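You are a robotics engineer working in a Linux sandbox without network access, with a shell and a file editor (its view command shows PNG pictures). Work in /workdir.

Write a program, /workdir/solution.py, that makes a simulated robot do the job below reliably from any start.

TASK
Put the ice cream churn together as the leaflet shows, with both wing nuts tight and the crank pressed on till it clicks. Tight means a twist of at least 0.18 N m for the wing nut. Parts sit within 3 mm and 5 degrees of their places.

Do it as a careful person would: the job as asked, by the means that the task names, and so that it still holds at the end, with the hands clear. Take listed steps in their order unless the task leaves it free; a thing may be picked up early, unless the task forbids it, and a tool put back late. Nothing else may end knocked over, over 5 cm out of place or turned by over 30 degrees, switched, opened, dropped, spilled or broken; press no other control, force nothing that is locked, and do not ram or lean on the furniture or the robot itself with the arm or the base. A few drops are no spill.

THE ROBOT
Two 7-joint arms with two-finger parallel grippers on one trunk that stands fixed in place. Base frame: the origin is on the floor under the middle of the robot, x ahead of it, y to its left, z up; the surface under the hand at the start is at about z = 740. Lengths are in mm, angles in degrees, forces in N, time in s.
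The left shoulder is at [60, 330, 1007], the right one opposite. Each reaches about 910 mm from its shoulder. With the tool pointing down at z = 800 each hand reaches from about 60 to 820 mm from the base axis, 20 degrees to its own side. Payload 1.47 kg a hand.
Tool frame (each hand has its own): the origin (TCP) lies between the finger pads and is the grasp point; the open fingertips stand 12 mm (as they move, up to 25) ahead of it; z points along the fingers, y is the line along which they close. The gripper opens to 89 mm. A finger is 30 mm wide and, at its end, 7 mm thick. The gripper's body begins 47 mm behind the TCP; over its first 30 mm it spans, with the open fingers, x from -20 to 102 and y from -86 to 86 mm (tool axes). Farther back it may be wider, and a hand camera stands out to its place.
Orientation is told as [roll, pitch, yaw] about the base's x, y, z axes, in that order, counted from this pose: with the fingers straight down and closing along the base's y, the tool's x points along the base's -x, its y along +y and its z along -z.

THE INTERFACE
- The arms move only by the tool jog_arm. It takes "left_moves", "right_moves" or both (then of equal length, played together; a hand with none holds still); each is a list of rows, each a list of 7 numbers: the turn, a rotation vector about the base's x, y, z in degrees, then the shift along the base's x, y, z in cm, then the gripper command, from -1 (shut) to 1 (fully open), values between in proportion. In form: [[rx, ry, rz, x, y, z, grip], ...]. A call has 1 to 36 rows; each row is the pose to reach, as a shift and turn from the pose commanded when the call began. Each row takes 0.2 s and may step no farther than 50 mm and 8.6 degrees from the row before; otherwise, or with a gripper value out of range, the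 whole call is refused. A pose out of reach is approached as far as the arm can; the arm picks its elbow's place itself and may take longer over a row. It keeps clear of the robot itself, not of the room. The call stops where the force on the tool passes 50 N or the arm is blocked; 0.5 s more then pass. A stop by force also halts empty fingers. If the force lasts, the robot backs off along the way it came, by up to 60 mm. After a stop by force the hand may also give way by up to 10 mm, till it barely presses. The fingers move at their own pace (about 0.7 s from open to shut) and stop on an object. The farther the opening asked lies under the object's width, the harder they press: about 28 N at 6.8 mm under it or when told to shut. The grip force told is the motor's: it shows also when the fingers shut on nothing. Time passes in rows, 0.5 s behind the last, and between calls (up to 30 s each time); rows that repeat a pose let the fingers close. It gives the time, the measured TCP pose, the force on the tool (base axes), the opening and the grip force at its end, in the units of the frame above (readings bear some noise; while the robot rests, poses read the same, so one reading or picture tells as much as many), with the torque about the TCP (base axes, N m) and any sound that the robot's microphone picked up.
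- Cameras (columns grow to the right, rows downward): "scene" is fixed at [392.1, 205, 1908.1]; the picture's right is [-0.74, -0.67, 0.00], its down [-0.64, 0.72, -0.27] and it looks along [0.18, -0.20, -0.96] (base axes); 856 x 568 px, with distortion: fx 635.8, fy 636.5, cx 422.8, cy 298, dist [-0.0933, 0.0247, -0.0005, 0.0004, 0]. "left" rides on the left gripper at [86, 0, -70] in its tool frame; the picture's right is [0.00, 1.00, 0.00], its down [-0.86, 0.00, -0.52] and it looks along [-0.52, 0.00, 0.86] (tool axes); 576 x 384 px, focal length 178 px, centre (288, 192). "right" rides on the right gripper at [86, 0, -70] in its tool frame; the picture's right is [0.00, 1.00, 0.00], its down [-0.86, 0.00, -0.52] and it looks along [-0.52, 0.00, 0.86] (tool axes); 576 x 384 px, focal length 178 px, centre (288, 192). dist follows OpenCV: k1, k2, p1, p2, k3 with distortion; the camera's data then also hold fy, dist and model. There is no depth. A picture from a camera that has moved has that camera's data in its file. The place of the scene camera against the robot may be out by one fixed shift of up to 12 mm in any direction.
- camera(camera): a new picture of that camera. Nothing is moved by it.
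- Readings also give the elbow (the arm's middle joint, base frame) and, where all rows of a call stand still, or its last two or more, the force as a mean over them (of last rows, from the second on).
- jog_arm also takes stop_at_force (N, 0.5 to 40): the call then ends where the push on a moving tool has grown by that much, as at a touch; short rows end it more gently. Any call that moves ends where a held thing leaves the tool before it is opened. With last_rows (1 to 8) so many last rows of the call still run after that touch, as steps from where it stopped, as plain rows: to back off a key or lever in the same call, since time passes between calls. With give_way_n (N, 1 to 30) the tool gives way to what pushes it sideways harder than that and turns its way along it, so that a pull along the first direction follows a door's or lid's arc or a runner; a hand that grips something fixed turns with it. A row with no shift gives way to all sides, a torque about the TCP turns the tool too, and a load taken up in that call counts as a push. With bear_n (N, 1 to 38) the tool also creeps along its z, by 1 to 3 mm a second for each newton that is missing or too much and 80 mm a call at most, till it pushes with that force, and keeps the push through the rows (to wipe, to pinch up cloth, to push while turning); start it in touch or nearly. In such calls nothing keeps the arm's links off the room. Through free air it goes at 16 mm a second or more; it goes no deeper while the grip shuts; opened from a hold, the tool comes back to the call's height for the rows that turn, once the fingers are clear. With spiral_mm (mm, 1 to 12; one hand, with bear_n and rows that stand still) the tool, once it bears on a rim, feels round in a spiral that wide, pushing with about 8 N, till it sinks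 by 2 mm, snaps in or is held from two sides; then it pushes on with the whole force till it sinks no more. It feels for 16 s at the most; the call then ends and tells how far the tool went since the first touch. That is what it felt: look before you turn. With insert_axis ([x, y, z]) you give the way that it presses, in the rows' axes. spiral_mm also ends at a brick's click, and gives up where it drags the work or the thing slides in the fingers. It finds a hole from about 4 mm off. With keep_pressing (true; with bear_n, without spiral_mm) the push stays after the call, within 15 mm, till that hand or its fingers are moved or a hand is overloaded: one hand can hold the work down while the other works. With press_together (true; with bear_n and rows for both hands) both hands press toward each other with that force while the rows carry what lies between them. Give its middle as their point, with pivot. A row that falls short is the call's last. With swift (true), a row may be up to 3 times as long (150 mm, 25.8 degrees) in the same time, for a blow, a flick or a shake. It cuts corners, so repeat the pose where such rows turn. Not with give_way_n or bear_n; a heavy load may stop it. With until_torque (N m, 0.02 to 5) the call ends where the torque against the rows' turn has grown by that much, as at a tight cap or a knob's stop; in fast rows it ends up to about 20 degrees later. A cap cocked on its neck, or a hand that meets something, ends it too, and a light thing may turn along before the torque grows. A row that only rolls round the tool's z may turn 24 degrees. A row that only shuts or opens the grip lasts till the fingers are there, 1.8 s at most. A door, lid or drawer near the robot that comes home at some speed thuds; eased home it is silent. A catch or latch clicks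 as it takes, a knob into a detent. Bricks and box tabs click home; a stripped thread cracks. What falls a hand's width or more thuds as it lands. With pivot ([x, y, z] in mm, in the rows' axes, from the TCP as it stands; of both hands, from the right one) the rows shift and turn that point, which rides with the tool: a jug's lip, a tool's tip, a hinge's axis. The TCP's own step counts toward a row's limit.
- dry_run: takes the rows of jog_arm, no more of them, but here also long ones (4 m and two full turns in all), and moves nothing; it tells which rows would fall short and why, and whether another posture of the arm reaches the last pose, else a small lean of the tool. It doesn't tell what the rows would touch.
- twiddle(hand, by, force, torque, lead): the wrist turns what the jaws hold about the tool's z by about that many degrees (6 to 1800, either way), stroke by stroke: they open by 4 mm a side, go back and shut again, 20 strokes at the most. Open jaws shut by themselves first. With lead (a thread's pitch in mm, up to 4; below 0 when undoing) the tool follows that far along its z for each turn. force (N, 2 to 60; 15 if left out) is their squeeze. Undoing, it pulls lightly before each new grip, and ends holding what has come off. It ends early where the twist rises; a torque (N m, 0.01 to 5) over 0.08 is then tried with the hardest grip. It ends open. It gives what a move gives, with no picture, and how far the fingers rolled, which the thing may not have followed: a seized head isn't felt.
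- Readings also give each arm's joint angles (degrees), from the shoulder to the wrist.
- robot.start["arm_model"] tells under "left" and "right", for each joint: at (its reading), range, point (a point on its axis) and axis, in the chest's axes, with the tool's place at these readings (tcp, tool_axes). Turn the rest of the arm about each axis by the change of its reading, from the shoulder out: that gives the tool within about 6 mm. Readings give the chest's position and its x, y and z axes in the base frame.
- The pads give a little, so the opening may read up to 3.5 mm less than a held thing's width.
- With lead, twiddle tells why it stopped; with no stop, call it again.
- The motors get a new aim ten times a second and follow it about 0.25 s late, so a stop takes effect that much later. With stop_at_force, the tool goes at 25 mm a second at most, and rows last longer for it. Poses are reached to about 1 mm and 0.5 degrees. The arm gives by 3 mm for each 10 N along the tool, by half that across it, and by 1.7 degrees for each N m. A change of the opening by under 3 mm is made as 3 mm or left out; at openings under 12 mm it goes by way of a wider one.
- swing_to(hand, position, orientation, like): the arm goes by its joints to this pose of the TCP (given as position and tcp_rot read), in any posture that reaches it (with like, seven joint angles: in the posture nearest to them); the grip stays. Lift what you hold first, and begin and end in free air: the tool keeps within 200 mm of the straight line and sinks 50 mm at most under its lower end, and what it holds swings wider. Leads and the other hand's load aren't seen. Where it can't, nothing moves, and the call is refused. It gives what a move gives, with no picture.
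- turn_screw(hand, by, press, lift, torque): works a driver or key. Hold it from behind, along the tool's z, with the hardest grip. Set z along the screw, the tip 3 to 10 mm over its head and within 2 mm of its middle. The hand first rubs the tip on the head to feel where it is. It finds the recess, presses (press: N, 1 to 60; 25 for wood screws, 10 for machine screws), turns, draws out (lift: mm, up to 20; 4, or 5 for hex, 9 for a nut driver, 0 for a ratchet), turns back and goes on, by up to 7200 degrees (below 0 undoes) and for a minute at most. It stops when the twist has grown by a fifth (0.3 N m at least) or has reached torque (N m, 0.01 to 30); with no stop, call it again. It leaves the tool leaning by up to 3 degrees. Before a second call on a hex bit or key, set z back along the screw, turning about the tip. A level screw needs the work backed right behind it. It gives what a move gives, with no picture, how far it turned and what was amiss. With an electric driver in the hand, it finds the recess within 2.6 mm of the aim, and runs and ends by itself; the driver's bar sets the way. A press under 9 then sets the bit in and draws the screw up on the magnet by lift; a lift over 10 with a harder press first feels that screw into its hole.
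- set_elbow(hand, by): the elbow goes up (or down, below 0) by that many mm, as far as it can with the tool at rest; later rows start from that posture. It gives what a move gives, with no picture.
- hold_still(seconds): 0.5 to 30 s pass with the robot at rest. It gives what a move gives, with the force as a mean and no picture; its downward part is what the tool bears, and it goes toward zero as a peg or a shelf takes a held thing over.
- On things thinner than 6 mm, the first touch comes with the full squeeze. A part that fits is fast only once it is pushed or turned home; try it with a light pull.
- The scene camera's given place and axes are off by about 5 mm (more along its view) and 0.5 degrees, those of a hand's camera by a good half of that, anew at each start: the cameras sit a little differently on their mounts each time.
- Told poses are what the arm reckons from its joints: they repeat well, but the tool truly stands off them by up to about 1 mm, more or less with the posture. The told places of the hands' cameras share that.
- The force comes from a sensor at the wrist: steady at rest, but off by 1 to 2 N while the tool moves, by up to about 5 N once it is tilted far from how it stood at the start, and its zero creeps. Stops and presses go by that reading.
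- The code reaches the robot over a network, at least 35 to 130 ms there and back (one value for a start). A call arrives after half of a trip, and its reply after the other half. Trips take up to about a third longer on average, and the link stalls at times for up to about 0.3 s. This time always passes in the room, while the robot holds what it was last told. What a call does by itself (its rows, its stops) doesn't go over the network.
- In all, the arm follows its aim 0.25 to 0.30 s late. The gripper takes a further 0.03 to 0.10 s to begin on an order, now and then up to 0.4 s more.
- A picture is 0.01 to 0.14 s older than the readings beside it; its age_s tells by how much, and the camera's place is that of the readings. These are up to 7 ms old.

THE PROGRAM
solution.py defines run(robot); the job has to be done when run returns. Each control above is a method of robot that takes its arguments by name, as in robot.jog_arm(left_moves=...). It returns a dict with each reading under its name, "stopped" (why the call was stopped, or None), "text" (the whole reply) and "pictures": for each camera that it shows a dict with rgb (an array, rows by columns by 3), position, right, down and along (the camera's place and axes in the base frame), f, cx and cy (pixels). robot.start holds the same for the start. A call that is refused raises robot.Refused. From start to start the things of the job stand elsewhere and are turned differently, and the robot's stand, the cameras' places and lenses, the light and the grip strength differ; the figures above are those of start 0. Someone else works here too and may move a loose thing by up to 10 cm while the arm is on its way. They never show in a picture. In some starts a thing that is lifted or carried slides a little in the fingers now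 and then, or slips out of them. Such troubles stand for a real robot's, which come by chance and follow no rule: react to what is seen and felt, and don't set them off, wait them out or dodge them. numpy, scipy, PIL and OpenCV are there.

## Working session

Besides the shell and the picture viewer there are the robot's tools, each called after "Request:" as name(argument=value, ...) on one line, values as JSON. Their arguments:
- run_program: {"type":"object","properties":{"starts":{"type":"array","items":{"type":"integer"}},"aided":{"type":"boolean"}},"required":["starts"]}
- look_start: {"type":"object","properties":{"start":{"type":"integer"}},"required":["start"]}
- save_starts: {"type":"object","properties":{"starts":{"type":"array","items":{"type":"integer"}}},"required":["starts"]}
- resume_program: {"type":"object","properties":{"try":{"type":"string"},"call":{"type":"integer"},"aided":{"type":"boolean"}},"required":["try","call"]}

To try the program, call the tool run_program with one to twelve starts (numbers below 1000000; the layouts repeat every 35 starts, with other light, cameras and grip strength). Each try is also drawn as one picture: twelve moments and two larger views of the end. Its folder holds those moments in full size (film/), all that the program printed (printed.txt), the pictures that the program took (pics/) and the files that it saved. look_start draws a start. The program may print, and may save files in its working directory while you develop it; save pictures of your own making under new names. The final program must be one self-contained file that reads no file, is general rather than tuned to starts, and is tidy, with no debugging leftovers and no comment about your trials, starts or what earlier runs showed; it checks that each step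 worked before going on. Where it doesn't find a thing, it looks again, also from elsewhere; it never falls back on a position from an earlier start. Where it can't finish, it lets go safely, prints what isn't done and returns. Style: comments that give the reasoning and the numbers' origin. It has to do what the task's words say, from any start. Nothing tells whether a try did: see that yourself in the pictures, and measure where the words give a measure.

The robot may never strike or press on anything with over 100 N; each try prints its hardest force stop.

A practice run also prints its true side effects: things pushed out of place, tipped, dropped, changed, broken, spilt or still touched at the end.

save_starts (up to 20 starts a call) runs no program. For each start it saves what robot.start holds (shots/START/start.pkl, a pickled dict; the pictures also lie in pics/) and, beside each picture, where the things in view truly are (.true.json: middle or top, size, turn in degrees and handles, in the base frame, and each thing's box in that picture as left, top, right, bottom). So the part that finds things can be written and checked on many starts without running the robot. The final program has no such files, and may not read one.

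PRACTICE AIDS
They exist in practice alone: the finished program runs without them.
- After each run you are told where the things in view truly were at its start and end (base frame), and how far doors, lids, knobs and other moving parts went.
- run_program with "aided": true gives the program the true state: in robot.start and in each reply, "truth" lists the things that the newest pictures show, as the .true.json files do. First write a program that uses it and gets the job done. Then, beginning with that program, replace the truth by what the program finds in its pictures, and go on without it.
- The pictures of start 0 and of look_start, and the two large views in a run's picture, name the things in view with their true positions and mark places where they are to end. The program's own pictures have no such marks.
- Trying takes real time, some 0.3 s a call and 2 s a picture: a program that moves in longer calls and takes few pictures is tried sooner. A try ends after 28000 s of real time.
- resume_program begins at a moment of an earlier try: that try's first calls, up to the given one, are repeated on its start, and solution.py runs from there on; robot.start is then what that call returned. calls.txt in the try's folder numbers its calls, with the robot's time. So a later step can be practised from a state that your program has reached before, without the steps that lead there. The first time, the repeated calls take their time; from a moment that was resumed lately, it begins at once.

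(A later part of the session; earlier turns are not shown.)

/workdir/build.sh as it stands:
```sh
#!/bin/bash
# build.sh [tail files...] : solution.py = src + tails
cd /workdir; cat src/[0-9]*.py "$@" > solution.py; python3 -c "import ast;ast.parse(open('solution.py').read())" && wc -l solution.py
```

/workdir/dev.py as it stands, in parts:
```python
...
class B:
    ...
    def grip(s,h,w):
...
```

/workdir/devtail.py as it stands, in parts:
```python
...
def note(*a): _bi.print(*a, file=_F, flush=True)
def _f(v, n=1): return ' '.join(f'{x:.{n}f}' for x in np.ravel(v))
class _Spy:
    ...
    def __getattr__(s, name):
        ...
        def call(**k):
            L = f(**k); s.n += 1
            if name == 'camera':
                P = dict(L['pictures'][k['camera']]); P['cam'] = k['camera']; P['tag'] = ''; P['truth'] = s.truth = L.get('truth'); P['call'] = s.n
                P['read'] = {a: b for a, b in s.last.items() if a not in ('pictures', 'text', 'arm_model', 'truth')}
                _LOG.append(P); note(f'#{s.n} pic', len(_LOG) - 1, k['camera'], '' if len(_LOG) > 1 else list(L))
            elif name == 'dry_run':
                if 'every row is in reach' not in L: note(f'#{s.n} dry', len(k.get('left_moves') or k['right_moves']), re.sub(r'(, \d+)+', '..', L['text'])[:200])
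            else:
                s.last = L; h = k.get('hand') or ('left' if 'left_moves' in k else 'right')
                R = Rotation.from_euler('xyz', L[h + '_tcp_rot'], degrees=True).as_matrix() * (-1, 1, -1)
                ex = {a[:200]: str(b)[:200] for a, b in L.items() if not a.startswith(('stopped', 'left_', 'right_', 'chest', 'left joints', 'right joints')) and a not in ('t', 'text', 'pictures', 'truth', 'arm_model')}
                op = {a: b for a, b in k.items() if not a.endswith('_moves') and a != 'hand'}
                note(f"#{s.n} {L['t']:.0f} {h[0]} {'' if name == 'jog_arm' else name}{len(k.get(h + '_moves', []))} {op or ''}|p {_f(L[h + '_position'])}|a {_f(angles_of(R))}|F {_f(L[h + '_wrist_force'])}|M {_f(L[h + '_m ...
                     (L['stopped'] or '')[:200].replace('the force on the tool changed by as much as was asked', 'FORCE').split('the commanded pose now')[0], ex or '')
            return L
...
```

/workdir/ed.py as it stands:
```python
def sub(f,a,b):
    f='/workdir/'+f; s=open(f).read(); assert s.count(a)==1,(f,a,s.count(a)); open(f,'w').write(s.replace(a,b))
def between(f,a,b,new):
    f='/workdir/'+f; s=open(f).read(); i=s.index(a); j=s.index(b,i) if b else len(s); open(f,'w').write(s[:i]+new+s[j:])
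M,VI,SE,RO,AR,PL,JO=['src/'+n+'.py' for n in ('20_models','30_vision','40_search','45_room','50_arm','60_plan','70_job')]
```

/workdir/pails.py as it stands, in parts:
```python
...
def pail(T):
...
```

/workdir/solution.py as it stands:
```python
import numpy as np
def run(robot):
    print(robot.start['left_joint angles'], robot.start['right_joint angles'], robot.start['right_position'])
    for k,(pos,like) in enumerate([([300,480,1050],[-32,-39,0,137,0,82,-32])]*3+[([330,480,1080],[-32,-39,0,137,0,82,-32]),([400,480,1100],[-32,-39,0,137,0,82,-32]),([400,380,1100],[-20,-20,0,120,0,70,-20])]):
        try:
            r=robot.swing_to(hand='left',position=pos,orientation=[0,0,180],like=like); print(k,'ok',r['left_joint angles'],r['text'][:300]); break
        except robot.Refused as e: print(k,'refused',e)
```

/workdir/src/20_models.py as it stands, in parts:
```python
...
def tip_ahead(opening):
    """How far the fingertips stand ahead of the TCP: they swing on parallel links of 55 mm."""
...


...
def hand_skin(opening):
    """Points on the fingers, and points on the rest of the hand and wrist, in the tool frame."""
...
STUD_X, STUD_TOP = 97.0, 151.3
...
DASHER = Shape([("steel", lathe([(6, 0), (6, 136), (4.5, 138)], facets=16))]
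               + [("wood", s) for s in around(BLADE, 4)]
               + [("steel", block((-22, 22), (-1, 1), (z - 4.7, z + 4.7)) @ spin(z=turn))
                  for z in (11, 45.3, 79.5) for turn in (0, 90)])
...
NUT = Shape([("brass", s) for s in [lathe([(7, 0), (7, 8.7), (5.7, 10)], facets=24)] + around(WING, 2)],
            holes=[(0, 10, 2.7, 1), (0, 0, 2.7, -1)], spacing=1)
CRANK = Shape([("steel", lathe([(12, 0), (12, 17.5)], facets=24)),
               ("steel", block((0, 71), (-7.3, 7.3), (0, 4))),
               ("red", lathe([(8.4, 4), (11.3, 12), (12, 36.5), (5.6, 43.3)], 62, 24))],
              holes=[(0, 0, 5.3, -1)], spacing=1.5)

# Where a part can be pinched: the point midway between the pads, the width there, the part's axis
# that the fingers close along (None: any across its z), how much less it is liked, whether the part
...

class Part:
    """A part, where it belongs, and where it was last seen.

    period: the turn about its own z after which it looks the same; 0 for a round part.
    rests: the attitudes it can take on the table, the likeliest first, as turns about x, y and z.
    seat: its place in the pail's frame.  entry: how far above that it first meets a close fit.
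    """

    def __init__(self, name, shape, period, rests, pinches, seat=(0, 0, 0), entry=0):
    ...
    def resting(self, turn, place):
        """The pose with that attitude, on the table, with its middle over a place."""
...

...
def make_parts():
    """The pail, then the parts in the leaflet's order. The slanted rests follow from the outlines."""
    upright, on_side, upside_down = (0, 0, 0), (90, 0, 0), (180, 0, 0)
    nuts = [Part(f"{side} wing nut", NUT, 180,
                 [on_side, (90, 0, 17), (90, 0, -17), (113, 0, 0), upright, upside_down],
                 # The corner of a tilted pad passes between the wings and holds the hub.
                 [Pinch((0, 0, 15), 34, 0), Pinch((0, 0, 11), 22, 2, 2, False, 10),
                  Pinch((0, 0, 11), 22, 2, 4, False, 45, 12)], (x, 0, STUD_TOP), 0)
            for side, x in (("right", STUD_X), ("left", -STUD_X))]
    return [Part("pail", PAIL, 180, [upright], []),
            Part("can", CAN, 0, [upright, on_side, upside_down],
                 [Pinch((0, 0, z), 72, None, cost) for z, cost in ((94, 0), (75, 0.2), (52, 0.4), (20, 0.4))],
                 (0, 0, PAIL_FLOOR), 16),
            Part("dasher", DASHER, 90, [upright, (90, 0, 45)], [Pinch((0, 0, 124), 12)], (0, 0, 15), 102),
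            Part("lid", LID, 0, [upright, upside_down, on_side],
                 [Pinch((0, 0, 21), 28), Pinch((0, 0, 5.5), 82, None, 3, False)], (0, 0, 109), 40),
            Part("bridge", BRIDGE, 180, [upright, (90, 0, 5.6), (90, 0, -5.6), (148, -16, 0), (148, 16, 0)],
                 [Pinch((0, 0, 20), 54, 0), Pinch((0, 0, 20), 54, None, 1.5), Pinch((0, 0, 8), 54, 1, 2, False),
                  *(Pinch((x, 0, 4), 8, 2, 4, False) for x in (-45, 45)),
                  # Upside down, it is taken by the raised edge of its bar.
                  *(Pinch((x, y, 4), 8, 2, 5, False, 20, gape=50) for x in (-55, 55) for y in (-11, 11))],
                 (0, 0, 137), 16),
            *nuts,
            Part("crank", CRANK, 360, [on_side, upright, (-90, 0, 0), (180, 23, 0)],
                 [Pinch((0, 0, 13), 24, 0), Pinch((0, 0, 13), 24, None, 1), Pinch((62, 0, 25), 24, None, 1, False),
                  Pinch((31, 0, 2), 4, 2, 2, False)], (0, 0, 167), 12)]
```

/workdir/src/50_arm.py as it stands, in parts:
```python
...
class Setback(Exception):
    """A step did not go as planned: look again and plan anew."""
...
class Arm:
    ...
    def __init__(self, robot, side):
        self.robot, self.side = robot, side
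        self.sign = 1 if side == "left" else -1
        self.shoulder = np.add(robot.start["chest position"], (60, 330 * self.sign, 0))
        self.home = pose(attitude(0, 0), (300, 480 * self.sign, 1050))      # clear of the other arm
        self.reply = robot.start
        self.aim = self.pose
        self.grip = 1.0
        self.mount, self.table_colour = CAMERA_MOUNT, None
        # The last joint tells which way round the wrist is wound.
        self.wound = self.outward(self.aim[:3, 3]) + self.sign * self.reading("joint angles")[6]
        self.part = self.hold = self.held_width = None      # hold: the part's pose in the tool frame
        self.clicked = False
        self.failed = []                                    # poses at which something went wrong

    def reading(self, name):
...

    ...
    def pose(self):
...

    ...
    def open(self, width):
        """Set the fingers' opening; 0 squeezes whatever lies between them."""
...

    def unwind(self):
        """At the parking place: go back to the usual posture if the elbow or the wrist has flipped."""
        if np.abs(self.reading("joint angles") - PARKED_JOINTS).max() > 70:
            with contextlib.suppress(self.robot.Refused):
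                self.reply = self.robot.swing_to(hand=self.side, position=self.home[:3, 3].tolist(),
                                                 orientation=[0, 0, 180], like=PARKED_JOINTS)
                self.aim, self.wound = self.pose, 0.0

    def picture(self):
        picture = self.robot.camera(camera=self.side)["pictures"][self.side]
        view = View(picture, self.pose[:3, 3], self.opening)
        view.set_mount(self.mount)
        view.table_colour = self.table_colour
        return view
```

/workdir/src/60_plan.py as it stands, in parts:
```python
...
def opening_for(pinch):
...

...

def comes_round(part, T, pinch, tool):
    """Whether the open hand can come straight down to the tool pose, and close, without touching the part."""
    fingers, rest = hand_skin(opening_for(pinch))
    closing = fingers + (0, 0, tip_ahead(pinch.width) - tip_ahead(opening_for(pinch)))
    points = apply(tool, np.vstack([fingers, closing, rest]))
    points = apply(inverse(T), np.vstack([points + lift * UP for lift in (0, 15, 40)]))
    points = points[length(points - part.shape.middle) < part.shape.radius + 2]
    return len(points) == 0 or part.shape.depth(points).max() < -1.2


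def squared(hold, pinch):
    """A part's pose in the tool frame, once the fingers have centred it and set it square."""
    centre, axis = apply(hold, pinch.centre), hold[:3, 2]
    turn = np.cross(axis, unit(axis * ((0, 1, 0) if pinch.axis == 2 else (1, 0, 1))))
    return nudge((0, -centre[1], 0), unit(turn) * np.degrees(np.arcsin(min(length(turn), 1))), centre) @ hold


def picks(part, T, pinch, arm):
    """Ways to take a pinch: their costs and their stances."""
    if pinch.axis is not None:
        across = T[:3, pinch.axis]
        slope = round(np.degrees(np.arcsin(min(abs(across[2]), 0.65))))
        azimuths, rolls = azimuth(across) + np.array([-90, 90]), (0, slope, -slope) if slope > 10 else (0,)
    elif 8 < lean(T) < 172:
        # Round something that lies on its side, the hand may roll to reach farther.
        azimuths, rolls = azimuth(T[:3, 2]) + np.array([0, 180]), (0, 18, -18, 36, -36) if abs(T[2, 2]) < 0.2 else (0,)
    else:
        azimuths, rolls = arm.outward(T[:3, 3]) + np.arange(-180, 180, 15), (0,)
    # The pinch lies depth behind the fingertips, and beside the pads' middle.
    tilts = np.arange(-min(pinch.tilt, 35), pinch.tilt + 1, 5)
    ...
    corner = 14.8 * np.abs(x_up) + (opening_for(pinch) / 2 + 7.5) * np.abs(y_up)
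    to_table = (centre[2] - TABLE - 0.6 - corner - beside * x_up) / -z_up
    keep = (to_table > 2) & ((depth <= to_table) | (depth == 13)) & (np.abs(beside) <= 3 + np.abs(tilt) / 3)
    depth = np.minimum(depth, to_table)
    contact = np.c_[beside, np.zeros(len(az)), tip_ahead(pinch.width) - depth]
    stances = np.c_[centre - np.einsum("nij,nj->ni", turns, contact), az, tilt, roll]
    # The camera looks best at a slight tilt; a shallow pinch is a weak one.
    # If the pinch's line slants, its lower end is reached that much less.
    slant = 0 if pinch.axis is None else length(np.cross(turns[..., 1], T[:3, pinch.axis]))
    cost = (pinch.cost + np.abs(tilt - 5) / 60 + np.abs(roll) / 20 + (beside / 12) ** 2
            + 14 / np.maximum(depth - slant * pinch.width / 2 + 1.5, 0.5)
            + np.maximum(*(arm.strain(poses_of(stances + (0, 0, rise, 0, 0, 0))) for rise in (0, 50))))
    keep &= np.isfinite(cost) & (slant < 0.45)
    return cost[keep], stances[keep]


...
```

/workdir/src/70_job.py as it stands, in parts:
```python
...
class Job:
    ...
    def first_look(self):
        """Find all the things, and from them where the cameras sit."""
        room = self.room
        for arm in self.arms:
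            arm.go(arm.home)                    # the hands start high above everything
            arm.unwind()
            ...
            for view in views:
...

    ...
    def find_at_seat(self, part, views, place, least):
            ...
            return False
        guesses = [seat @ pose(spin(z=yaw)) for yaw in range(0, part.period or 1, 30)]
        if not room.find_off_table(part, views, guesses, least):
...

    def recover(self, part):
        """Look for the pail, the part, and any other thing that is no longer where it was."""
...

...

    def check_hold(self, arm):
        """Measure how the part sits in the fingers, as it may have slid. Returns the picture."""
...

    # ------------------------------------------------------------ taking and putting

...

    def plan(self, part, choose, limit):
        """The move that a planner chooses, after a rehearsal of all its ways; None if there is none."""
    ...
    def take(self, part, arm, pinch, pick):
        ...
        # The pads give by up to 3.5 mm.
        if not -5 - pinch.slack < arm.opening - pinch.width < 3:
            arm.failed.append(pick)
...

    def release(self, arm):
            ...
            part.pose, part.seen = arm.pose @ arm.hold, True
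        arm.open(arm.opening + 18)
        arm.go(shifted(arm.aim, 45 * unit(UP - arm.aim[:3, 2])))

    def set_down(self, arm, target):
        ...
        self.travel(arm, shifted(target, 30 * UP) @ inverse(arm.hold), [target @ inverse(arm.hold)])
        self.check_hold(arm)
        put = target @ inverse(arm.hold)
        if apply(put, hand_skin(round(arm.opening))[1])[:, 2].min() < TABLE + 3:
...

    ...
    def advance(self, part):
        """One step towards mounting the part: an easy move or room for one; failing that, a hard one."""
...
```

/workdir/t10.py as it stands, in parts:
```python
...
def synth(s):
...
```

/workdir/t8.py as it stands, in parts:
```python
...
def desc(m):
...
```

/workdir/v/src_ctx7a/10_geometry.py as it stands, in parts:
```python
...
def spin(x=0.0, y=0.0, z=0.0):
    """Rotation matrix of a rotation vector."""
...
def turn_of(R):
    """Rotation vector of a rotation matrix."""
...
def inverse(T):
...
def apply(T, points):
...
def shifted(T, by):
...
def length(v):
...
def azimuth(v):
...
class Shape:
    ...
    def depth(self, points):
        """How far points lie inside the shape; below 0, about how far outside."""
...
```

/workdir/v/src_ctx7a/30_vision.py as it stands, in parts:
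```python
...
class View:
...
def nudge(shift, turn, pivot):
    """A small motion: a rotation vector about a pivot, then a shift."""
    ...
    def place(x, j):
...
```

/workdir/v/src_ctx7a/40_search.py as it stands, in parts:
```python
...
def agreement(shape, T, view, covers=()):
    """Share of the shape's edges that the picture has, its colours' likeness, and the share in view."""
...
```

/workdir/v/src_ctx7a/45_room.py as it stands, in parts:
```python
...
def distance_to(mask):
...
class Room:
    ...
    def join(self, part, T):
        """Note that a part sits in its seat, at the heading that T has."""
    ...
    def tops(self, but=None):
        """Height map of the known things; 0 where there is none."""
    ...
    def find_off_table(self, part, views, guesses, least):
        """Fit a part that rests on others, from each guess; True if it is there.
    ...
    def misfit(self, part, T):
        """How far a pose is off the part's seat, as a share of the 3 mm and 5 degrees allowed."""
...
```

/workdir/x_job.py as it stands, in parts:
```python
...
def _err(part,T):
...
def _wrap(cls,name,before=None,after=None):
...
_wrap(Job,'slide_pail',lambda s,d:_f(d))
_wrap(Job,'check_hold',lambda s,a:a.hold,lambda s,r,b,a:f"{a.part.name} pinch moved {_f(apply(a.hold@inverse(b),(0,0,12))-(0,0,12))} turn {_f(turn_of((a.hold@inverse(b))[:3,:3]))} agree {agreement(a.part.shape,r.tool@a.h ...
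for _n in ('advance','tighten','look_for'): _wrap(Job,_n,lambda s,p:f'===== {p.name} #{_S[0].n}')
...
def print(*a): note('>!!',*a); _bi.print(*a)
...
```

```bash
cd /workdir; grep -H '^> check_hold' runs/02[3456]_*/dev.txt | sed -E 's/(right|left) wing //; s/runs.//; s/.dev.txt:> check_hold//; s/pinch moved//' | awk '{t=sqrt($7*$7+$8*$8+$9*$9); m=sqrt($3*$3+$4*$4+$5*$5); if(t>5.5||m>4.5) print}' | cut -c1-130 | head -50; cat src/40_search.py
```

```text
024_start15 nut  -3.8 0.1 2.6 turn 0.2 0.7 -0.8 agree 0.72 err -0.6 -0.1 -4.3 t90 y93 
024_start24 crank  -1.0 0.1 -0.1 turn 0.7 5.3 -1.8 agree 0.69 err -0.4 -1.9 0.2 t2 y-88 
024_start7 bridge  0.0 0.0 6.6 turn -0.1 0.7 0.5 agree 0.84 err -1.1 0.3 -1.0 t1 y-90 
024_start7 crank  0.1 -0.4 0.4 turn 0.6 -6.3 -0.5 agree 0.72 err -0.7 0.0 -1.3 t88 y-95 
024_start7 crank  0.9 0.0 -0.0 turn 0.4 -5.7 0.1 agree 0.76 err -0.8 -0.5 0.0 t88 y-99 
024_start7 crank  -0.5 0.1 -0.1 turn 0.3 -5.5 1.1 agree 0.75 err -1.1 -0.6 0.6 t88 y-101 
025_start10 lid  -3.8 0.5 3.4 turn -0.2 0.4 0.4 agree 0.82 err 2.1 0.2 -1.8 t92 y106 
025_start10 lid  -5.1 0.3 5.1 turn -1.1 0.8 1.3 agree 0.73 err 2.9 0.8 -6.1 t90 y118 
025_start11 lid  -8.8 -0.0 7.3 turn -0.2 0.9 0.3 agree 0.80 err 2.8 -1.3 -5.2 t90 y-115 
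025_start6 can  1.4 0.2 -5.8 turn -0.9 16.5 0.2 agree 0.77 err 0.7 -0.1 -1.4 t18 y22 
025_start6 can  0.8 -0.1 0.0 turn 1.0 11.3 -0.7 agree 0.85 err -0.1 0.6 -1.1 t12 y12 
026_start60 nut  -4.3 0.3 3.9 turn -0.1 -1.7 -0.5 agree 0.64 err -0.6 -0.7 -5.5 t90 y94 
026_start64 bridge  -2.2 0.0 6.0 turn -0.3 0.1 1.2 agree 0.86 err 0.0 1.3 0.3 t0 y89 
026_start66 nut  -2.7 -0.0 3.9 turn 0.3 -5.4 -0.5 agree 0.75 err -0.5 -0.6 -4.0 t90 y90 
026_start68 can  -2.8 0.2 4.2 turn 0.0 5.4 0.1 agree 0.51 err 5.4 -3.5 -4.3 t179 y88 


# ---------------------------------------------------------------- finding things

def near_work(view):
    """Pixels that look at the stretch of work top right in front of the robot."""
    x, y, _ = view.on_table().transpose(2, 0, 1)
    return (view.clear > 0) & (np.abs(x - 540) < 210) & (np.abs(y) < 450)


def table_colour(views):
    """The work top's colour in one camera: that of most plain pixels."""
    plain = [near_work(v) & (cv2.GaussianBlur(v.tensor[..., 2], (0, 0), 2) < 0.012 ** 2) for v in views]
    return np.median(np.vstack([v.colour[p] for v, p in zip(views, plain)]), axis=0).astype(np.float32)


def bare_table(view):
    """Pixels of bare work top: plain, of its hue, and broadly joined to the stretch near the robot."""
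    if "bare" not in view.cache:
        light, red, yellow = (view.colour - view.table_colour).transpose(2, 0, 1)
        tint = cv2.GaussianBlur(view.colour[..., 1:], (0, 0), 1.2)
        tint_change = sum(cv2.Sobel(tint, -1, *d, scale=1 / 8) ** 2 for d in ((1, 0), (0, 1))).sum(2)
        # Shadows are softer than any outline, and they hardly change the tint.
        plain = (view.tensor[..., 2] < 0.04 ** 2) & (tint_change < 0.016 ** 2) & (view.clear > 0)
        plain &= (np.abs(red) < 0.19) & (np.abs(yellow) < 0.25) & (light > -1.4)
        patches, _ = ndimage.label(ndimage.binary_erosion(plain, iterations=5, border_value=1))
        sizes = np.bincount(patches[near_work(view)], minlength=1)
        broad = np.isin(patches, np.nonzero(sizes[1:] > 500)[0] + 1)
        view.cache["bare"] = ndimage.binary_dilation(broad, iterations=9, mask=plain)
    return view.cache["bare"]


def rough_scores(shape, turn, places, view, clear, step):
    """How well the shape, so turned, suits the view with its origin at each place; NaN if unseen."""
    ways, edges, faces = shape.aspects
    middles = places + turn @ shape.middle
    aspect = (((view.eye - middles) @ turn) @ ways.T).argmax(1)
    R = (view.to_camera[:3, :3] @ turn).astype(np.float32)
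    origins = apply(view.to_camera, places).astype(np.float32)[:, None]

    def rays(points):
        q = (points.astype(np.float32) @ R.T)[aspect] + origins
        return q[..., :2] / np.maximum(q[..., 2:], 5)

    ray = rays(shape.edge[edges])
    tangent = (shape.tangent[edges].astype(np.float32) @ R.T)[aspect]
    tx, ty = (tangent[..., i] - ray[..., i] * tangent[..., 2] for i in (0, 1))
    blur = np.clip(round(0.3 * step / np.median(view.pixel_size(middles)), 0), 1, 4)
    pixels = ray * view.focal + view.centre
    field, seen = sample(view.edge_field(blur), pixels), sample(clear, pixels)
    agrees = (field[..., 0] * (ty * ty - tx * tx) - field[..., 1] * 2 * tx * ty) / (tx * tx + ty * ty + 1e-9)
    outline = (agrees * seen).sum(1) / np.maximum(seen.sum(1), 1)

    pixels = rays(shape.face[faces]) * view.focal + view.centre
    shown = sample(clear, pixels)
    colour = sum((sample(view.likeness(m), pixels) * (shape.material[faces] == m)[aspect] * shown).sum(1)
                 for m in set(shape.material)) / np.maximum(shown.sum(1), 1)
    return np.where(seen.mean(1) > 0.6, outline + 0.6 * colour, np.nan)


def agreement(shape, T, view, covers=()):
    """Share of the shape's edges that the picture has, its colours' likeness, and the share in view."""
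    points, tangents = outline_in(view, shape, T, covers)
    if len(points) < 10:
        return 0.0, 0.0, 0.0
    eye = apply(inverse(T), view.eye)
    shown = len(points) / len(shape.visible_edges(eye))
    tangents = tangents @ T[:3, :3].T
    points = apply(T, points)
    offset, strength = view.find_edges(*normals_in(view, points, tangents), 1.5)
    weight = length(np.cross(tangents, unit(points - view.eye)))
    edges = np.average(ramp(strength, 1.5, 6) * ramp(np.abs(offset), 1.4, 0.5), weights=weight)
    k = shape.visible_faces(eye)
    k = k[view.sees(apply(T, shape.face[k]))]
    for cover, place in covers:
        k = k[~cover.hides(apply(inverse(place) @ T, shape.face[k]), apply(inverse(place), view.eye))]
    pixels, materials = view.project(apply(T, shape.face[k])), shape.material[k]
    colours = [sample(view.likeness(m), pixels[materials == m]).mean()
               for m in set(materials) if (materials == m).mean() > 0.03]
    return edges, min(colours, default=0.0), shown


def support(shape, T, views, covers=(), expected=False):
    """How well the pictures bear out a pose (0 to 1), from the best two that show it; None if none does.

    Where the thing is expected, its edges are enough. Elsewhere, its colours and most of it must show.
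    """
    marks = [edges * (1 if expected else ramp(colour, 0.05, 0.4) * ramp(shown, 0.2, 0.8)) for edges, colour, shown
             in (agreement(shape, T, view, covers) for view in views) if shown > 0.5]
    return np.mean(sorted(marks)[-2:]) if marks else None


def fit_on_table(part, T, views, covers=()):
    """Refine place and heading. The height gives a little, as the arm's own reckoning may be off."""
    T = part.resting(T[:3, :3], apply(T, part.shape.middle))
    return fit(part.shape, T, views, [30, 30, 0.3, 0.01, 0.01, 20], covers=covers)


def settle(part, T, views, covers=()):
    """The same for a part that may have rocked: let it tip freely, then lay it on the nearest rest."""
    if sum(rest[2] @ T[2, :3] > 0.87 for rest in part.rests) > 1:           # within 30 degrees
        T = fit(part.shape, T, views, [30, 30, 0.3, 12, 12, 20], covers=covers)
        rest = max(part.rests, key=lambda rest: rest[2] @ T[2, :3])
        turn = spin(z=turn_of(T[:3, :3] @ rest.T)[2]) @ rest
        T = part.resting(turn, apply(T, part.shape.middle))
    return fit_on_table(part, T, views, covers)


def guesses_at(shape, turn, middles, views, masks, step, count):
    """The best few of the poses with that turn and with the middle at those places: (score, pose)."""
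    origins = middles - turn @ shape.middle
    scores = np.array([rough_scores(shape, turn, origins, view, clear, step) for view, clear in zip(views, masks)])
    # A likeness in several views counts for more than one in a single view.
    scores = np.nansum(scores, axis=0) / (np.isfinite(scores).sum(0) + 0.3)
    return [(scores[k], pose(turn, origins[k])) for k in np.argsort(-scores)[:count] if scores[k] > 0]


def distinct(part, guesses, count, apart):
    """The best poses that lie well apart."""
    points = part.shape.corners[::7] if part.period else np.array([(0, 0, 0), 2 * part.shape.middle])
    kept = []
    for _, T in sorted(guesses, key=lambda guess: -guess[0]):
        if all(length(apply(T, points) - apply(other, points)).max() > apart for other in kept):
            kept.append(T)
            if len(kept) == count:
                break
    return kept


def search(part, views, places, rests, step, covers):
    """The best poses of a part resting with its middle near one of the places: (support, pose)."""
    shape, found = part.shape, []
    masks = [view.uncovered(covers) for view in views]
    for rest in rests:
        period = part.period if abs(rest[2, 2]) > 0.999 else 360
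        count = max(1, round(period / min(20, 75 * step / shape.radius)))
        height = apply(part.resting(rest, np.zeros(2)), shape.middle)[2]
        middles = np.c_[places, np.full(len(places), height)]
        guesses = [guess for k in range(count)
                   for guess in guesses_at(shape, spin(z=k * period / count) @ rest, middles, views, masks, step, 12)]
        for T in distinct(part, guesses, 5, min(0.7 * shape.radius, 25)):
            T = fit_on_table(part, T, views, covers)
            found.append((support(shape, T, views, covers) or 0.0, T))
    return sorted(found, key=lambda f: -f[0])


def search_askew(part, views, places, ground):
    """Likely poses of a part in any attitude, let down onto a height map with its middle over the places."""
    shape, random = part.shape, np.random.default_rng(0)
    masks, guesses = [view.clear for view in views], []
    points = shape.skin[::len(shape.skin) // 100] - shape.middle
    for way, yaw in itertools.product(shape.aspects[0], range(0, part.period or 1, 30)):
        turn = spin(z=azimuth(way)) @ spin(y=np.degrees(np.arccos(way[2]))) @ spin(z=yaw)
        turned = points @ turn.T
        heights = (ground[cell_of(places[:, None] + turned[:, :2])] - turned[:, 2]).max(1)
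        guesses += guesses_at(shape, turn, np.c_[places, heights], views, masks, 14, 3)
    # The best are shaken by less and less, and the best of those kept.
    for count, step in ((60, 11), (30, 8), (20, 5), (12, 3)):
        guesses = [guess for T in distinct(part, guesses, count, 12) for shake in range(10)
                   for guess in guesses_at(shape, spin(*random.normal(0, 0.7 * step * (shake > 0), 3)) @ T[:3, :3],
                                           apply(T, shape.middle) + random.normal(0, 0.6 * step, (80, 3)),
                                           views, masks, step, 1)]
    return distinct(part, guesses, 10, 8)
```

```bash
cd /workdir; cat > /tmp/e3.py <<'E'
from ed import *
# pinch lines as vectors
between(M,'# Where a part can be pinched','class Part:','''# Where a part can be pinched: the point midway between the pads, the width there, the line that
# the fingers close along (None: any across the part's z), how much less it is liked, whether the
# part can be mounted by it, the hand's greatest tilt, how much farther the fingers may close, and
# how much wider they come down.
Pinch = collections.namedtuple("Pinch", "centre width line cost mounts tilt slack gape",
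                               defaults=(None, 0.0, True, 65, 0, 16))
X, Y, Z = (1, 0, 0), (0, 1, 0), (0, 0, 1)


''')
between(M,'    nuts = [Part(','@@END@@' if False else '            for side, x in (("right"','''    nuts = [Part(f"{side} wing nut", NUT, 180,
                 [on_side, (90, 0, 17), (90, 0, -17), (113, 0, 0), upright, upside_down, (0, 43.7, 0)],
                 [Pinch((0, 0, 15), 34, X), Pinch((0, 0, 11), 22, Z, 2, False, 10),
                  # The corner of a tilted pad passes between the wings and holds the hub.
                  Pinch((0, 0, 11), 22, Z, 4, False, 45, 12),
                  # Standing on one wing, it is taken by the other.
                  Pinch((-12, 0, 16), 4, Y, 5, False)], (x, 0, STUD_TOP), 0)
''')
sub(M,'''            Part("dasher", DASHER, 90, [upright, (90, 0, 45)], [Pinch((0, 0, 124), 12)], (0, 0, 15), 102),''',
'''            Part("dasher", DASHER, 90, [upright, (90, 0, 45)],
                 # Lying, it can also be taken across its two upper blades.
                 [Pinch((0, 0, 124), 12), *(Pinch((10, 10, z), 48, (0.707, -0.707, 0), 2, False) for z in (25, 65))],
                 (0, 0, 15), 102),''')
sub(M,'Pinch((0, 0, 20), 54, 0)','Pinch((0, 0, 20), 54, X)')
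sub(M,'Pinch((0, 0, 8), 54, 1, 2, False)','Pinch((0, 0, 8), 54, Y, 2, False)')
sub(M,'Pinch((x, 0, 4), 8, 2, 4, False)','Pinch((x, 0, 4), 8, Z, 4, False)')
sub(M,'Pinch((x, y, 4), 8, 2, 5, False','Pinch((x, y, 4), 8, Z, 5, False')
sub(M,'Pinch((0, 0, 13), 24, 0)','Pinch((0, 0, 13), 24, X)')
sub(M,'Pinch((31, 0, 2), 4, 2, 2, False)','Pinch((31, 0, 2), 4, Z, 2, False)')
between(PL,'def comes_round','def squared','''def comes_round(part, T, pinch, tool):
    """Whether the open hand can come straight down to the tool pose, and close, without touching the part."""
    fingers, rest = hand_skin(opening_for(pinch))
    closing = fingers + (0, 0, tip_ahead(pinch.width) - tip_ahead(opening_for(pinch)))
    points = apply(tool, np.vstack([fingers, closing, rest]))
    points = [points + lift * UP for lift in (0, 15, 40)]
    if not pinch.line:
        # A finger that met anything else on its way in would turn the part in the grip.
        points.append(apply(tool, hand_skin(pinch.width + 4)[0]))
    points = apply(inverse(T), np.vstack(points))
    points = points[length(points - part.shape.middle) < part.shape.radius + 2]
    return len(points) == 0 or part.shape.depth(points).max() < -1.2


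''')
sub(PL,'if pinch.axis == 2 else','if pinch.line == Z else')
sub(PL,'''    if pinch.axis is not None:
        across = T[:3, pinch.axis]
''','''    if pinch.line:
        across = T[:3, :3] @ pinch.line
''')
sub(PL,'slant = 0 if pinch.axis is None else length(np.cross(turns[..., 1], T[:3, pinch.axis]))','slant = length(np.cross(turns[..., 1], across)) if pinch.line else 0')
between(AR,'        if np.abs(self.reading("joint angles") - PARKED','    def picture','''        for _ in range(6):                                  # the robot does not always find a way at once
            if np.abs(self.reading("joint angles") - PARKED_JOINTS).max() > 70:
                with contextlib.suppress(self.robot.Refused):
                    self.reply = self.robot.swing_to(hand=self.side, position=self.home[:3, 3].tolist(),
                                                     orientation=[0, 0, 180], like=PARKED_JOINTS)
                    self.aim, self.wound = self.pose, 0.0

''')
between(JO,'    def check_hold','    # ------------------------------------------------------------ taking','''    def check_hold(self, arm, view):
        """Measure how the part sits in the fingers, as it may have slid; False if it cannot be made out."""
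        shape, axes = arm.part.shape, view.tool[:3, :3]
        T, between = view.tool @ arm.hold, apply(view.tool, (0, 0, 12))
        # The pads leave it free to shift in their plane, and to turn about their normal or its own axis.
        sagged = [(sag, 0 * UP) for sag in (0, 4, 8, 13)]
        swung = itertools.product((0, 8), np.kron([[6], [-6], [14], [-14], [25], [-25]], [axes[:, 1], T[:3, 2]]))
        found = []
        for slides in (sagged, swung):
            for sag, turn in slides:
                guess = fit(shape, nudge(-sag * UP, turn, between) @ T, [view], [3, 0.7, 3, 1, 4, 1.5], axes,
                            (8, 5, 3, 2, 1.5), about=between)
                found.append((agreement(shape, guess, view)[0] - sag / 200 - length(turn) / 150, guess))
            mark, best = max(found, key=lambda f: f[0])
            if mark > SURE:
                break
        arm.part.pose = best if mark > FAIR - 0.05 else T
        arm.hold = inverse(view.tool) @ arm.part.pose
        return mark > FAIR - 0.05

''')
sub(JO,'''        self.check_hold(arm)
        put =''','''        self.check_hold(arm, arm.picture())
        put =''')
sub(JO,'''        room = self.room
        view = self.check_hold(arm)
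''','''        room, view = self.room, arm.picture()
        if not self.check_hold(arm, view):
            raise Setback("it has slid in the fingers")
''')
sub(JO,'if not -5 - pinch.slack < arm.opening - pinch.width < 3:','if not max(pinch.width - pinch.slack - 5, 1.5) < arm.opening < pinch.width + 3:')
sub(JO,'''        arm.open(arm.opening + 18)
''','''        arm.open(max(arm.opening, arm.held_width) + 18)
        arm.held_width = 0
''')
sub(AR,'''        self.part = self.hold = self.held_width = None      # hold: the part's pose in the tool frame
''','''        self.part, self.hold, self.held_width = None, None, 0       # hold: the part's pose in the tool frame
''')
between(JO,'        guesses = [seat @ pose(spin(z=yaw))','    def recover','''        last = 0 if part.pose is None else azimuth((inverse(seat) @ part.pose)[:3, 0])
        guesses = [seat @ pose(spin(z=last + yaw)) for yaw in range(0, part.period or 1, 22)]
        if not room.find_off_table(part, views, guesses, least):
            return False
        # The seats centre the parts: one that is not home is off by far more than is allowed.
        # Once the crank has clicked, it stays as it is.
        part.seen = room.misfit(part, part.pose) < 1.5 or part.fast
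        if part.seen and (part.shape is not CRANK or part.fast):
            room.join(part, part.pose)
        return part.seen

''')
E
grep -n "def between" -A6 ed.py; PYTHONPATH=. python3 /tmp/e3.py; grep -n "pinch.axis\|\.axis\b" src/* devtail.py x_*.py t8.py; sed -n '/^def make_parts/,$p' src/20_models.py; grep -nw "X\|Y\|Z" src/* | grep -v Pinch | head
```

```text
3:def between(f,a,b,new):
4-    f='/workdir/'+f; s=open(f).read(); i=s.index(a); j=s.index(b,i) if b else len(s); open(f,'w').write(s[:i]+new+s[j:])
5-M,VI,SE,RO,AR,PL,JO=['src/'+n+'.py' for n in ('20_models','30_vision','40_search','45_room','50_arm','60_plan','70_job')]
def make_parts():
    """The pail, then the parts in the leaflet's order. The slanted rests follow from the outlines."""
    upright, on_side, upside_down = (0, 0, 0), (90, 0, 0), (180, 0, 0)
    nuts = [Part(f"{side} wing nut", NUT, 180,
                 [on_side, (90, 0, 17), (90, 0, -17), (113, 0, 0), upright, upside_down, (0, 43.7, 0)],
                 [Pinch((0, 0, 15), 34, X), Pinch((0, 0, 11), 22, Z, 2, False, 10),
                  # The corner of a tilted pad passes between the wings and holds the hub.
                  Pinch((0, 0, 11), 22, Z, 4, False, 45, 12),
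                  # Standing on one wing, it is taken by the other.
                  Pinch((-12, 0, 16), 4, Y, 5, False)], (x, 0, STUD_TOP), 0)
            for side, x in (("right", STUD_X), ("left", -STUD_X))]
    return [Part("pail", PAIL, 180, [upright], []),
            Part("can", CAN, 0, [upright, on_side, upside_down],
                 [Pinch((0, 0, z), 72, None, cost) for z, cost in ((94, 0), (75, 0.2), (52, 0.4), (20, 0.4))],
                 (0, 0, PAIL_FLOOR), 16),
            Part("dasher", DASHER, 90, [upright, (90, 0, 45)],
                 # Lying, it can also be taken across its two upper blades.
                 [Pinch((0, 0, 124), 12), *(Pinch((10, 10, z), 48, (0.707, -0.707, 0), 2, False) for z in (25, 65))],
                 (0, 0, 15), 102),
            Part("lid", LID, 0, [upright, upside_down, on_side],
                 [Pinch((0, 0, 21), 28), Pinch((0, 0, 5.5), 82, None, 3, False)], (0, 0, 109), 40),
            Part("bridge", BRIDGE, 180, [upright, (90, 0, 5.6), (90, 0, -5.6), (148, -16, 0), (148, 16, 0)],
                 [Pinch((0, 0, 20), 54, X), Pinch((0, 0, 20), 54, None, 1.5), Pinch((0, 0, 8), 54, Y, 2, False),
                  *(Pinch((x, 0, 4), 8, Z, 4, False) for x in (-45, 45)),
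                  # Upside down, it is taken by the raised edge of its bar.
                  *(Pinch((x, y, 4), 8, Z, 5, False, 20, gape=50) for x in (-55, 55) for y in (-11, 11))],
                 (0, 0, 137), 16),
            *nuts,
            Part("crank", CRANK, 360, [on_side, upright, (-90, 0, 0), (180, 23, 0)],
                 [Pinch((0, 0, 13), 24, X), Pinch((0, 0, 13), 24, None, 1), Pinch((62, 0, 25), 24, None, 1, False),
                  Pinch((31, 0, 2), 4, Z, 2, False)], (0, 0, 167), 12)]
src/20_models.py:95:X, Y, Z = (1, 0, 0), (0, 1, 0), (0, 0, 1)
src/60_plan.py:42:    turn = np.cross(axis, unit(axis * ((0, 1, 0) if pinch.line == Z else (1, 0, 1))))
```

```bash
cd /workdir; cat > /tmp/e4.py <<'E'
from ed import *
sub(M,'''                  Pinch((-12, 0, 16), 4, Y, 5, False)], (x, 0, STUD_TOP), 0)''','''                  *(Pinch((wing, 0, 16), 4, Y, 5, False) for wing in (-12, 12))], (x, 0, STUD_TOP), 0)''')
sub(M,'''                 [Pinch((0, 0, 124), 12), *(Pinch((10, 10, z), 48, (0.707, -0.707, 0), 2, False) for z in (25, 65))],
                 (0, 0, 15), 102),''','''                 [Pinch((0, 0, 124), 12),
                  *(Pinch((14 * x, 14 * y, z), 48, (x, -y, 0), 2, False) for z in (25, 65)
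                    for x, y in itertools.product((-0.707, 0.707), repeat=2))], (0, 0, 15), 102),''')
s=open(PL).read()
i=s.index('def comes_round'); j=s.index('def squared'); k=s.index('def picks')
s=s[:i]+s[j:k]+'''def comes_round(part, T, pinch, tool):
    """Whether the open hand can come straight down to the tool pose, and close, without touching the part."""
    hold = inverse(tool) @ T
    fingers, rest = hand_skin(opening_for(pinch))
    closing = fingers + (0, 0, tip_ahead(pinch.width) - tip_ahead(opening_for(pinch)))
    points = apply(tool, np.vstack([fingers, closing, rest]))
    points = apply(inverse(T), np.vstack([points + lift * UP for lift in (0, 15, 40)]))
    # A finger that met the part anywhere but at the pinch would turn it in the grip.
    points = np.vstack([points, apply(inverse(squared(hold, pinch)), hand_skin(pinch.width + 5)[0])])
    points = points[length(points - part.shape.middle) < part.shape.radius + 2]
    return len(points) == 0 or part.shape.depth(points).max() < -1.2


'''+s[k:]
open(PL,'w').write(s)
E
PYTHONPATH=. python3 /tmp/e4.py
python3 - <<'E'
s=open('/workdir/x_job.py').read()
a=s.index("_wrap(Job,'check_hold'"); b=s.index('\n',a)
s=s[:a]+'''_wrap(Job,'check_hold',lambda s,a,v:a.hold,lambda s,r,b,a,v:f"{a.part.name} pinch moved {_f(apply(a.hold@inverse(b),(0,0,12))-(0,0,12))} turn {_f(turn_of((a.hold@inverse(b))[:3,:3]))} agree {agreement(a.part.shape,v.tool@a.hold,v)[0]:.2f}"+_err(a.part,v.tool@a.hold))'''+s[b:]
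open('/workdir/x_job.py','w').write(s)
s=open('/workdir/devtail.py').read()
s=s.replace("            L = f(**k); s.n += 1\n","            try: L = f(**k)\n            except s.Refused as e: note('> refused', name, e); raise\n            s.n += 1\n")
open('/workdir/devtail.py','w').write(s)
E
cat > t20.py <<'E'
# planner on given poses: layout, part index, rest index, x, y, yaw
from t16 import *
def case(a):
    cv2.setNumThreads(1); s,k,ri,x,y,yaw=a
    room,arms=synth(s); p=room.parts[k]
    for q in room.parts[:k]: room.join(q,room.pail.pose@q.seat)
    room.bare|=distance_to(ndimage.binary_fill_holes(room.tops()>0))<=6
    room.place(p,p.resting(spin(z=yaw)@p.rests[ri],np.array([x,y]))); t0=time.time()
    job=Job(R); job.room=room; job.arms=arms; job.park=lambda a:None; ev=[]
    for m in arms: m.aim=m.home; m.wound=0
    def slide(sh): ev.append('slide%s'%sh[:2].round()); room.place(room.pail,shifted(room.pail.pose,sh)); job.drawn+=sh
    def carry(q,choose,lim):
        m=job.plan(q,choose,lim)
        if not m: return False
        ev.append(('' if q is p else q.name+':')+desc(m)); q.pose=m.target
        if m.mounts: room.join(q,m.target)
        return True
    job.slide_pail=slide; job.carry=carry; job.locate=lambda p:None
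    try:
        for _ in range(6):
            if not p.mounted: job.advance(p)
    except Setback as e: ev.append('FAIL')
    return f"{a} {p.name[:6]} {time.time()-t0:.0f}s {'ok' if p.mounted else 'BAD'} "+' ; '.join(ev)
if __name__=='__main__':
    for r in Pool(2).imap_unordered(case,[tuple(map(int,a.split(','))) for a in sys.argv[1:]]): print(r,flush=True)
E
OMP_NUM_THREADS=1 timeout 500 python3 t20.py 33,1,1,763,206,97 33,1,1,790,206,140 23,5,6,648,59,-151 23,5,6,548,109,-51 25,3,4,614,-224,20 28,6,1,496,-110,-96
```

```text
(33, 1, 1, 790, 206, 140) dasher 19s ok l lean90@462,306 c4.1 az50 t30>az0 t30 px0 d13.0 w48 ; l lean0@579,153 c1.6 az-0 t-20>az-40 t70 px-0 d13.0 w12 ; r M c1.4 az28 t15>az23 t15 px0 d10.0 w12
(33, 1, 1, 763, 206, 97) dasher 20s ok l lean90@462,306 c3.2 az7 t15>az0 t15 px0 d13.0 w48 ; l lean0@579,153 c1.6 az-0 t-20>az-40 t70 px-0 d13.0 w12 ; r M c1.4 az28 t15>az23 t15 px-0 d10.0 w12
(23, 5, 6, 548, 109, -51) left w 2s ok l lean0@534,18 c6.8 az-51 t5>az-91 t49 px-3 d10.0 w4 ; l M c1.8 az-1 t15>az-30 t15 px3 d10.1 w34
(23, 5, 6, 648, 59, -151) left w 12s ok l lean44@456,55 c9.1 az29 t-15>az-90 t-15 px-7 d10.0 w4 ; r lean0@534,18 c7.1 az90 t5>az50 t49 px-3 d10.0 w4 ; l M c2.0 az-40 t30>az-30 t30 px-3 d9.8 w34
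(28, 6, 1, 496, -110, -96) crank 4s ok l M c4.0 az-28 t5>az-22 t5 px3 d7.0 w24
(25, 3, 4, 614, -224, 20) bridge 80s ok r lean145@426,300 c6.8 az20 t-0>az107 t0 px3 d4.0 w54 ; l lean90@420,294 c9.2 az-45 t-0>az-45 t0 px-0 d13.0 w8 ; l lean0@591,396 c4.2 az45 t-25>az9 t65 px-10 d10.0 w54 ; l M c1.7 az9 t-0>az0 t-0 px-0 d10.0 w54
```

```bash
cd /workdir; OMP_NUM_THREADS=1 timeout 570 python3 t13.py | cut -c1-260
```

```text
0 [655.   0.] [2, 1, 4, 1, 0, 6, 15] 
1 [ 655. -100.] [5, 2, 5, 1, 1, 0, 6] 
2 [ 605. -100.] [3, 2, 3, 1, 1, 5, 4] 
3 no pail
4 [655. -50.] [2, 1, 4, 1, 0, 1, 4] 
5 [605.   0.] [1, 1, 3, 1, 0, 6, 4] 
6 [605. 100.] [1, 1, 4, 1, 5, 1, 13] 
7 [ 655. -100.] [6, 1, 2, 1, 0, 5, 12] crank f0: r lean90@425,121 c10.1 az-5 t5>az90 t5 px-3 d2.0 w24 ; l lean0@443,-15 c5.1 az-90 t-25>az-90 t65 px3 d7.1 w24 ; r M c3.9 az90 t5>az0 t5 px0 d7.0 w24
8 [ 655. -150.] [10, 1, 6, 1, 5, 0, 5] 
9 [705. -50.] [7, 1, 6, 1, 0, 1, 5] 
10 [605. 100.] [1, 1, 2, 1, 1, 1, 6] 
11 [ 605. -100.] [3, 1, 4, 1, 0, 1, 14] 
12 [705.   0.] [3, 1, 4, 1, 1, 1, 5] 
13 [655.   0.] [2, 1, 5, 1, 4, 1, 4] 
14 [605.  50.] [1, 1, 4, 1, 0, 1, 4] 
15 [615.  50.] [2, 1, 4, 1, 0, 6, 14] crank f0: NONE ; l lean90@440,-173 c4.7 az-7 t25>az-90 t25 px-7 d8.9 w24 ; r lean0@500,-74 c4.4 az90 t55>az-10 t-35 px-7 d8.7 w24 ; l M c3.9 az-73 t-0>az-63 t-0 px0 d7.0 w24
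16 [655. 100.] [2, 1, 4, 1, 0, 1, 4] 
17 [655.   0.] [2, 1, 5, 1, 0, 1, 13] 
18 [655.   0.] [2, 1, 6, 1, 0, 5, 4] 
19 [655. -50.] [3, 1, 4, 1, 0, 1, 3] 
20 [615.  50.] [2, 1, 2, 1, 0, 1, 13] crank f0: NONE ; r lean90@407,-11 c6.8 az79 t45>az-0 t45 px-7 d8.3 w4 ; r lean0@500,-74 c4.2 az90 t55>az-10 t-35 px-7 d8.7 w24 ; l M c3.9 az-73 t-0>az-63 t-0 px0 d7.0 w24
21 [605. -50.] [2, 1, 2, 1, 0, 0, 3] 
22 [605. -50.] [2, 1, 2, 1, 1, 0, 4] 
23 [ 655. -100.] [3, 2, 6, 1, 0, 1, 4] 
24 [565.  50.] [1, 1, 3, 1, 2, 1, 3] right f0: NONE ; l M c7.0 az116 t-15>az-15 t75 px0 d2.7 w34
25 [605. 100.] [2, 1, 5, 1, 5, 1, 4] 
26 no pail
27 no pail
28 [605.  50.] [2, 1, 4, 1, 0, 0, 3] 
29 [ 605. -100.] [2, 1, 5, 1, 5, 5, 4] 
30 [655. -50.] [2, 1, 5, 1, 0, 1, 5] 
31 [605. 100.] [1, 1, 2, 1, 0, 6, 4] 
32 [605.  50.] [1, 1, 4, 1, 0, 5, 12] 
33 [ 605. -100.] [2, 1, 6, 1, 7, 5, 3] 
34 no pail
```

```bash
cd /workdir; ./build.sh devtail.py x_job.py; cp -r src v/src_ctx7b
```

```text
2097 solution.py
```

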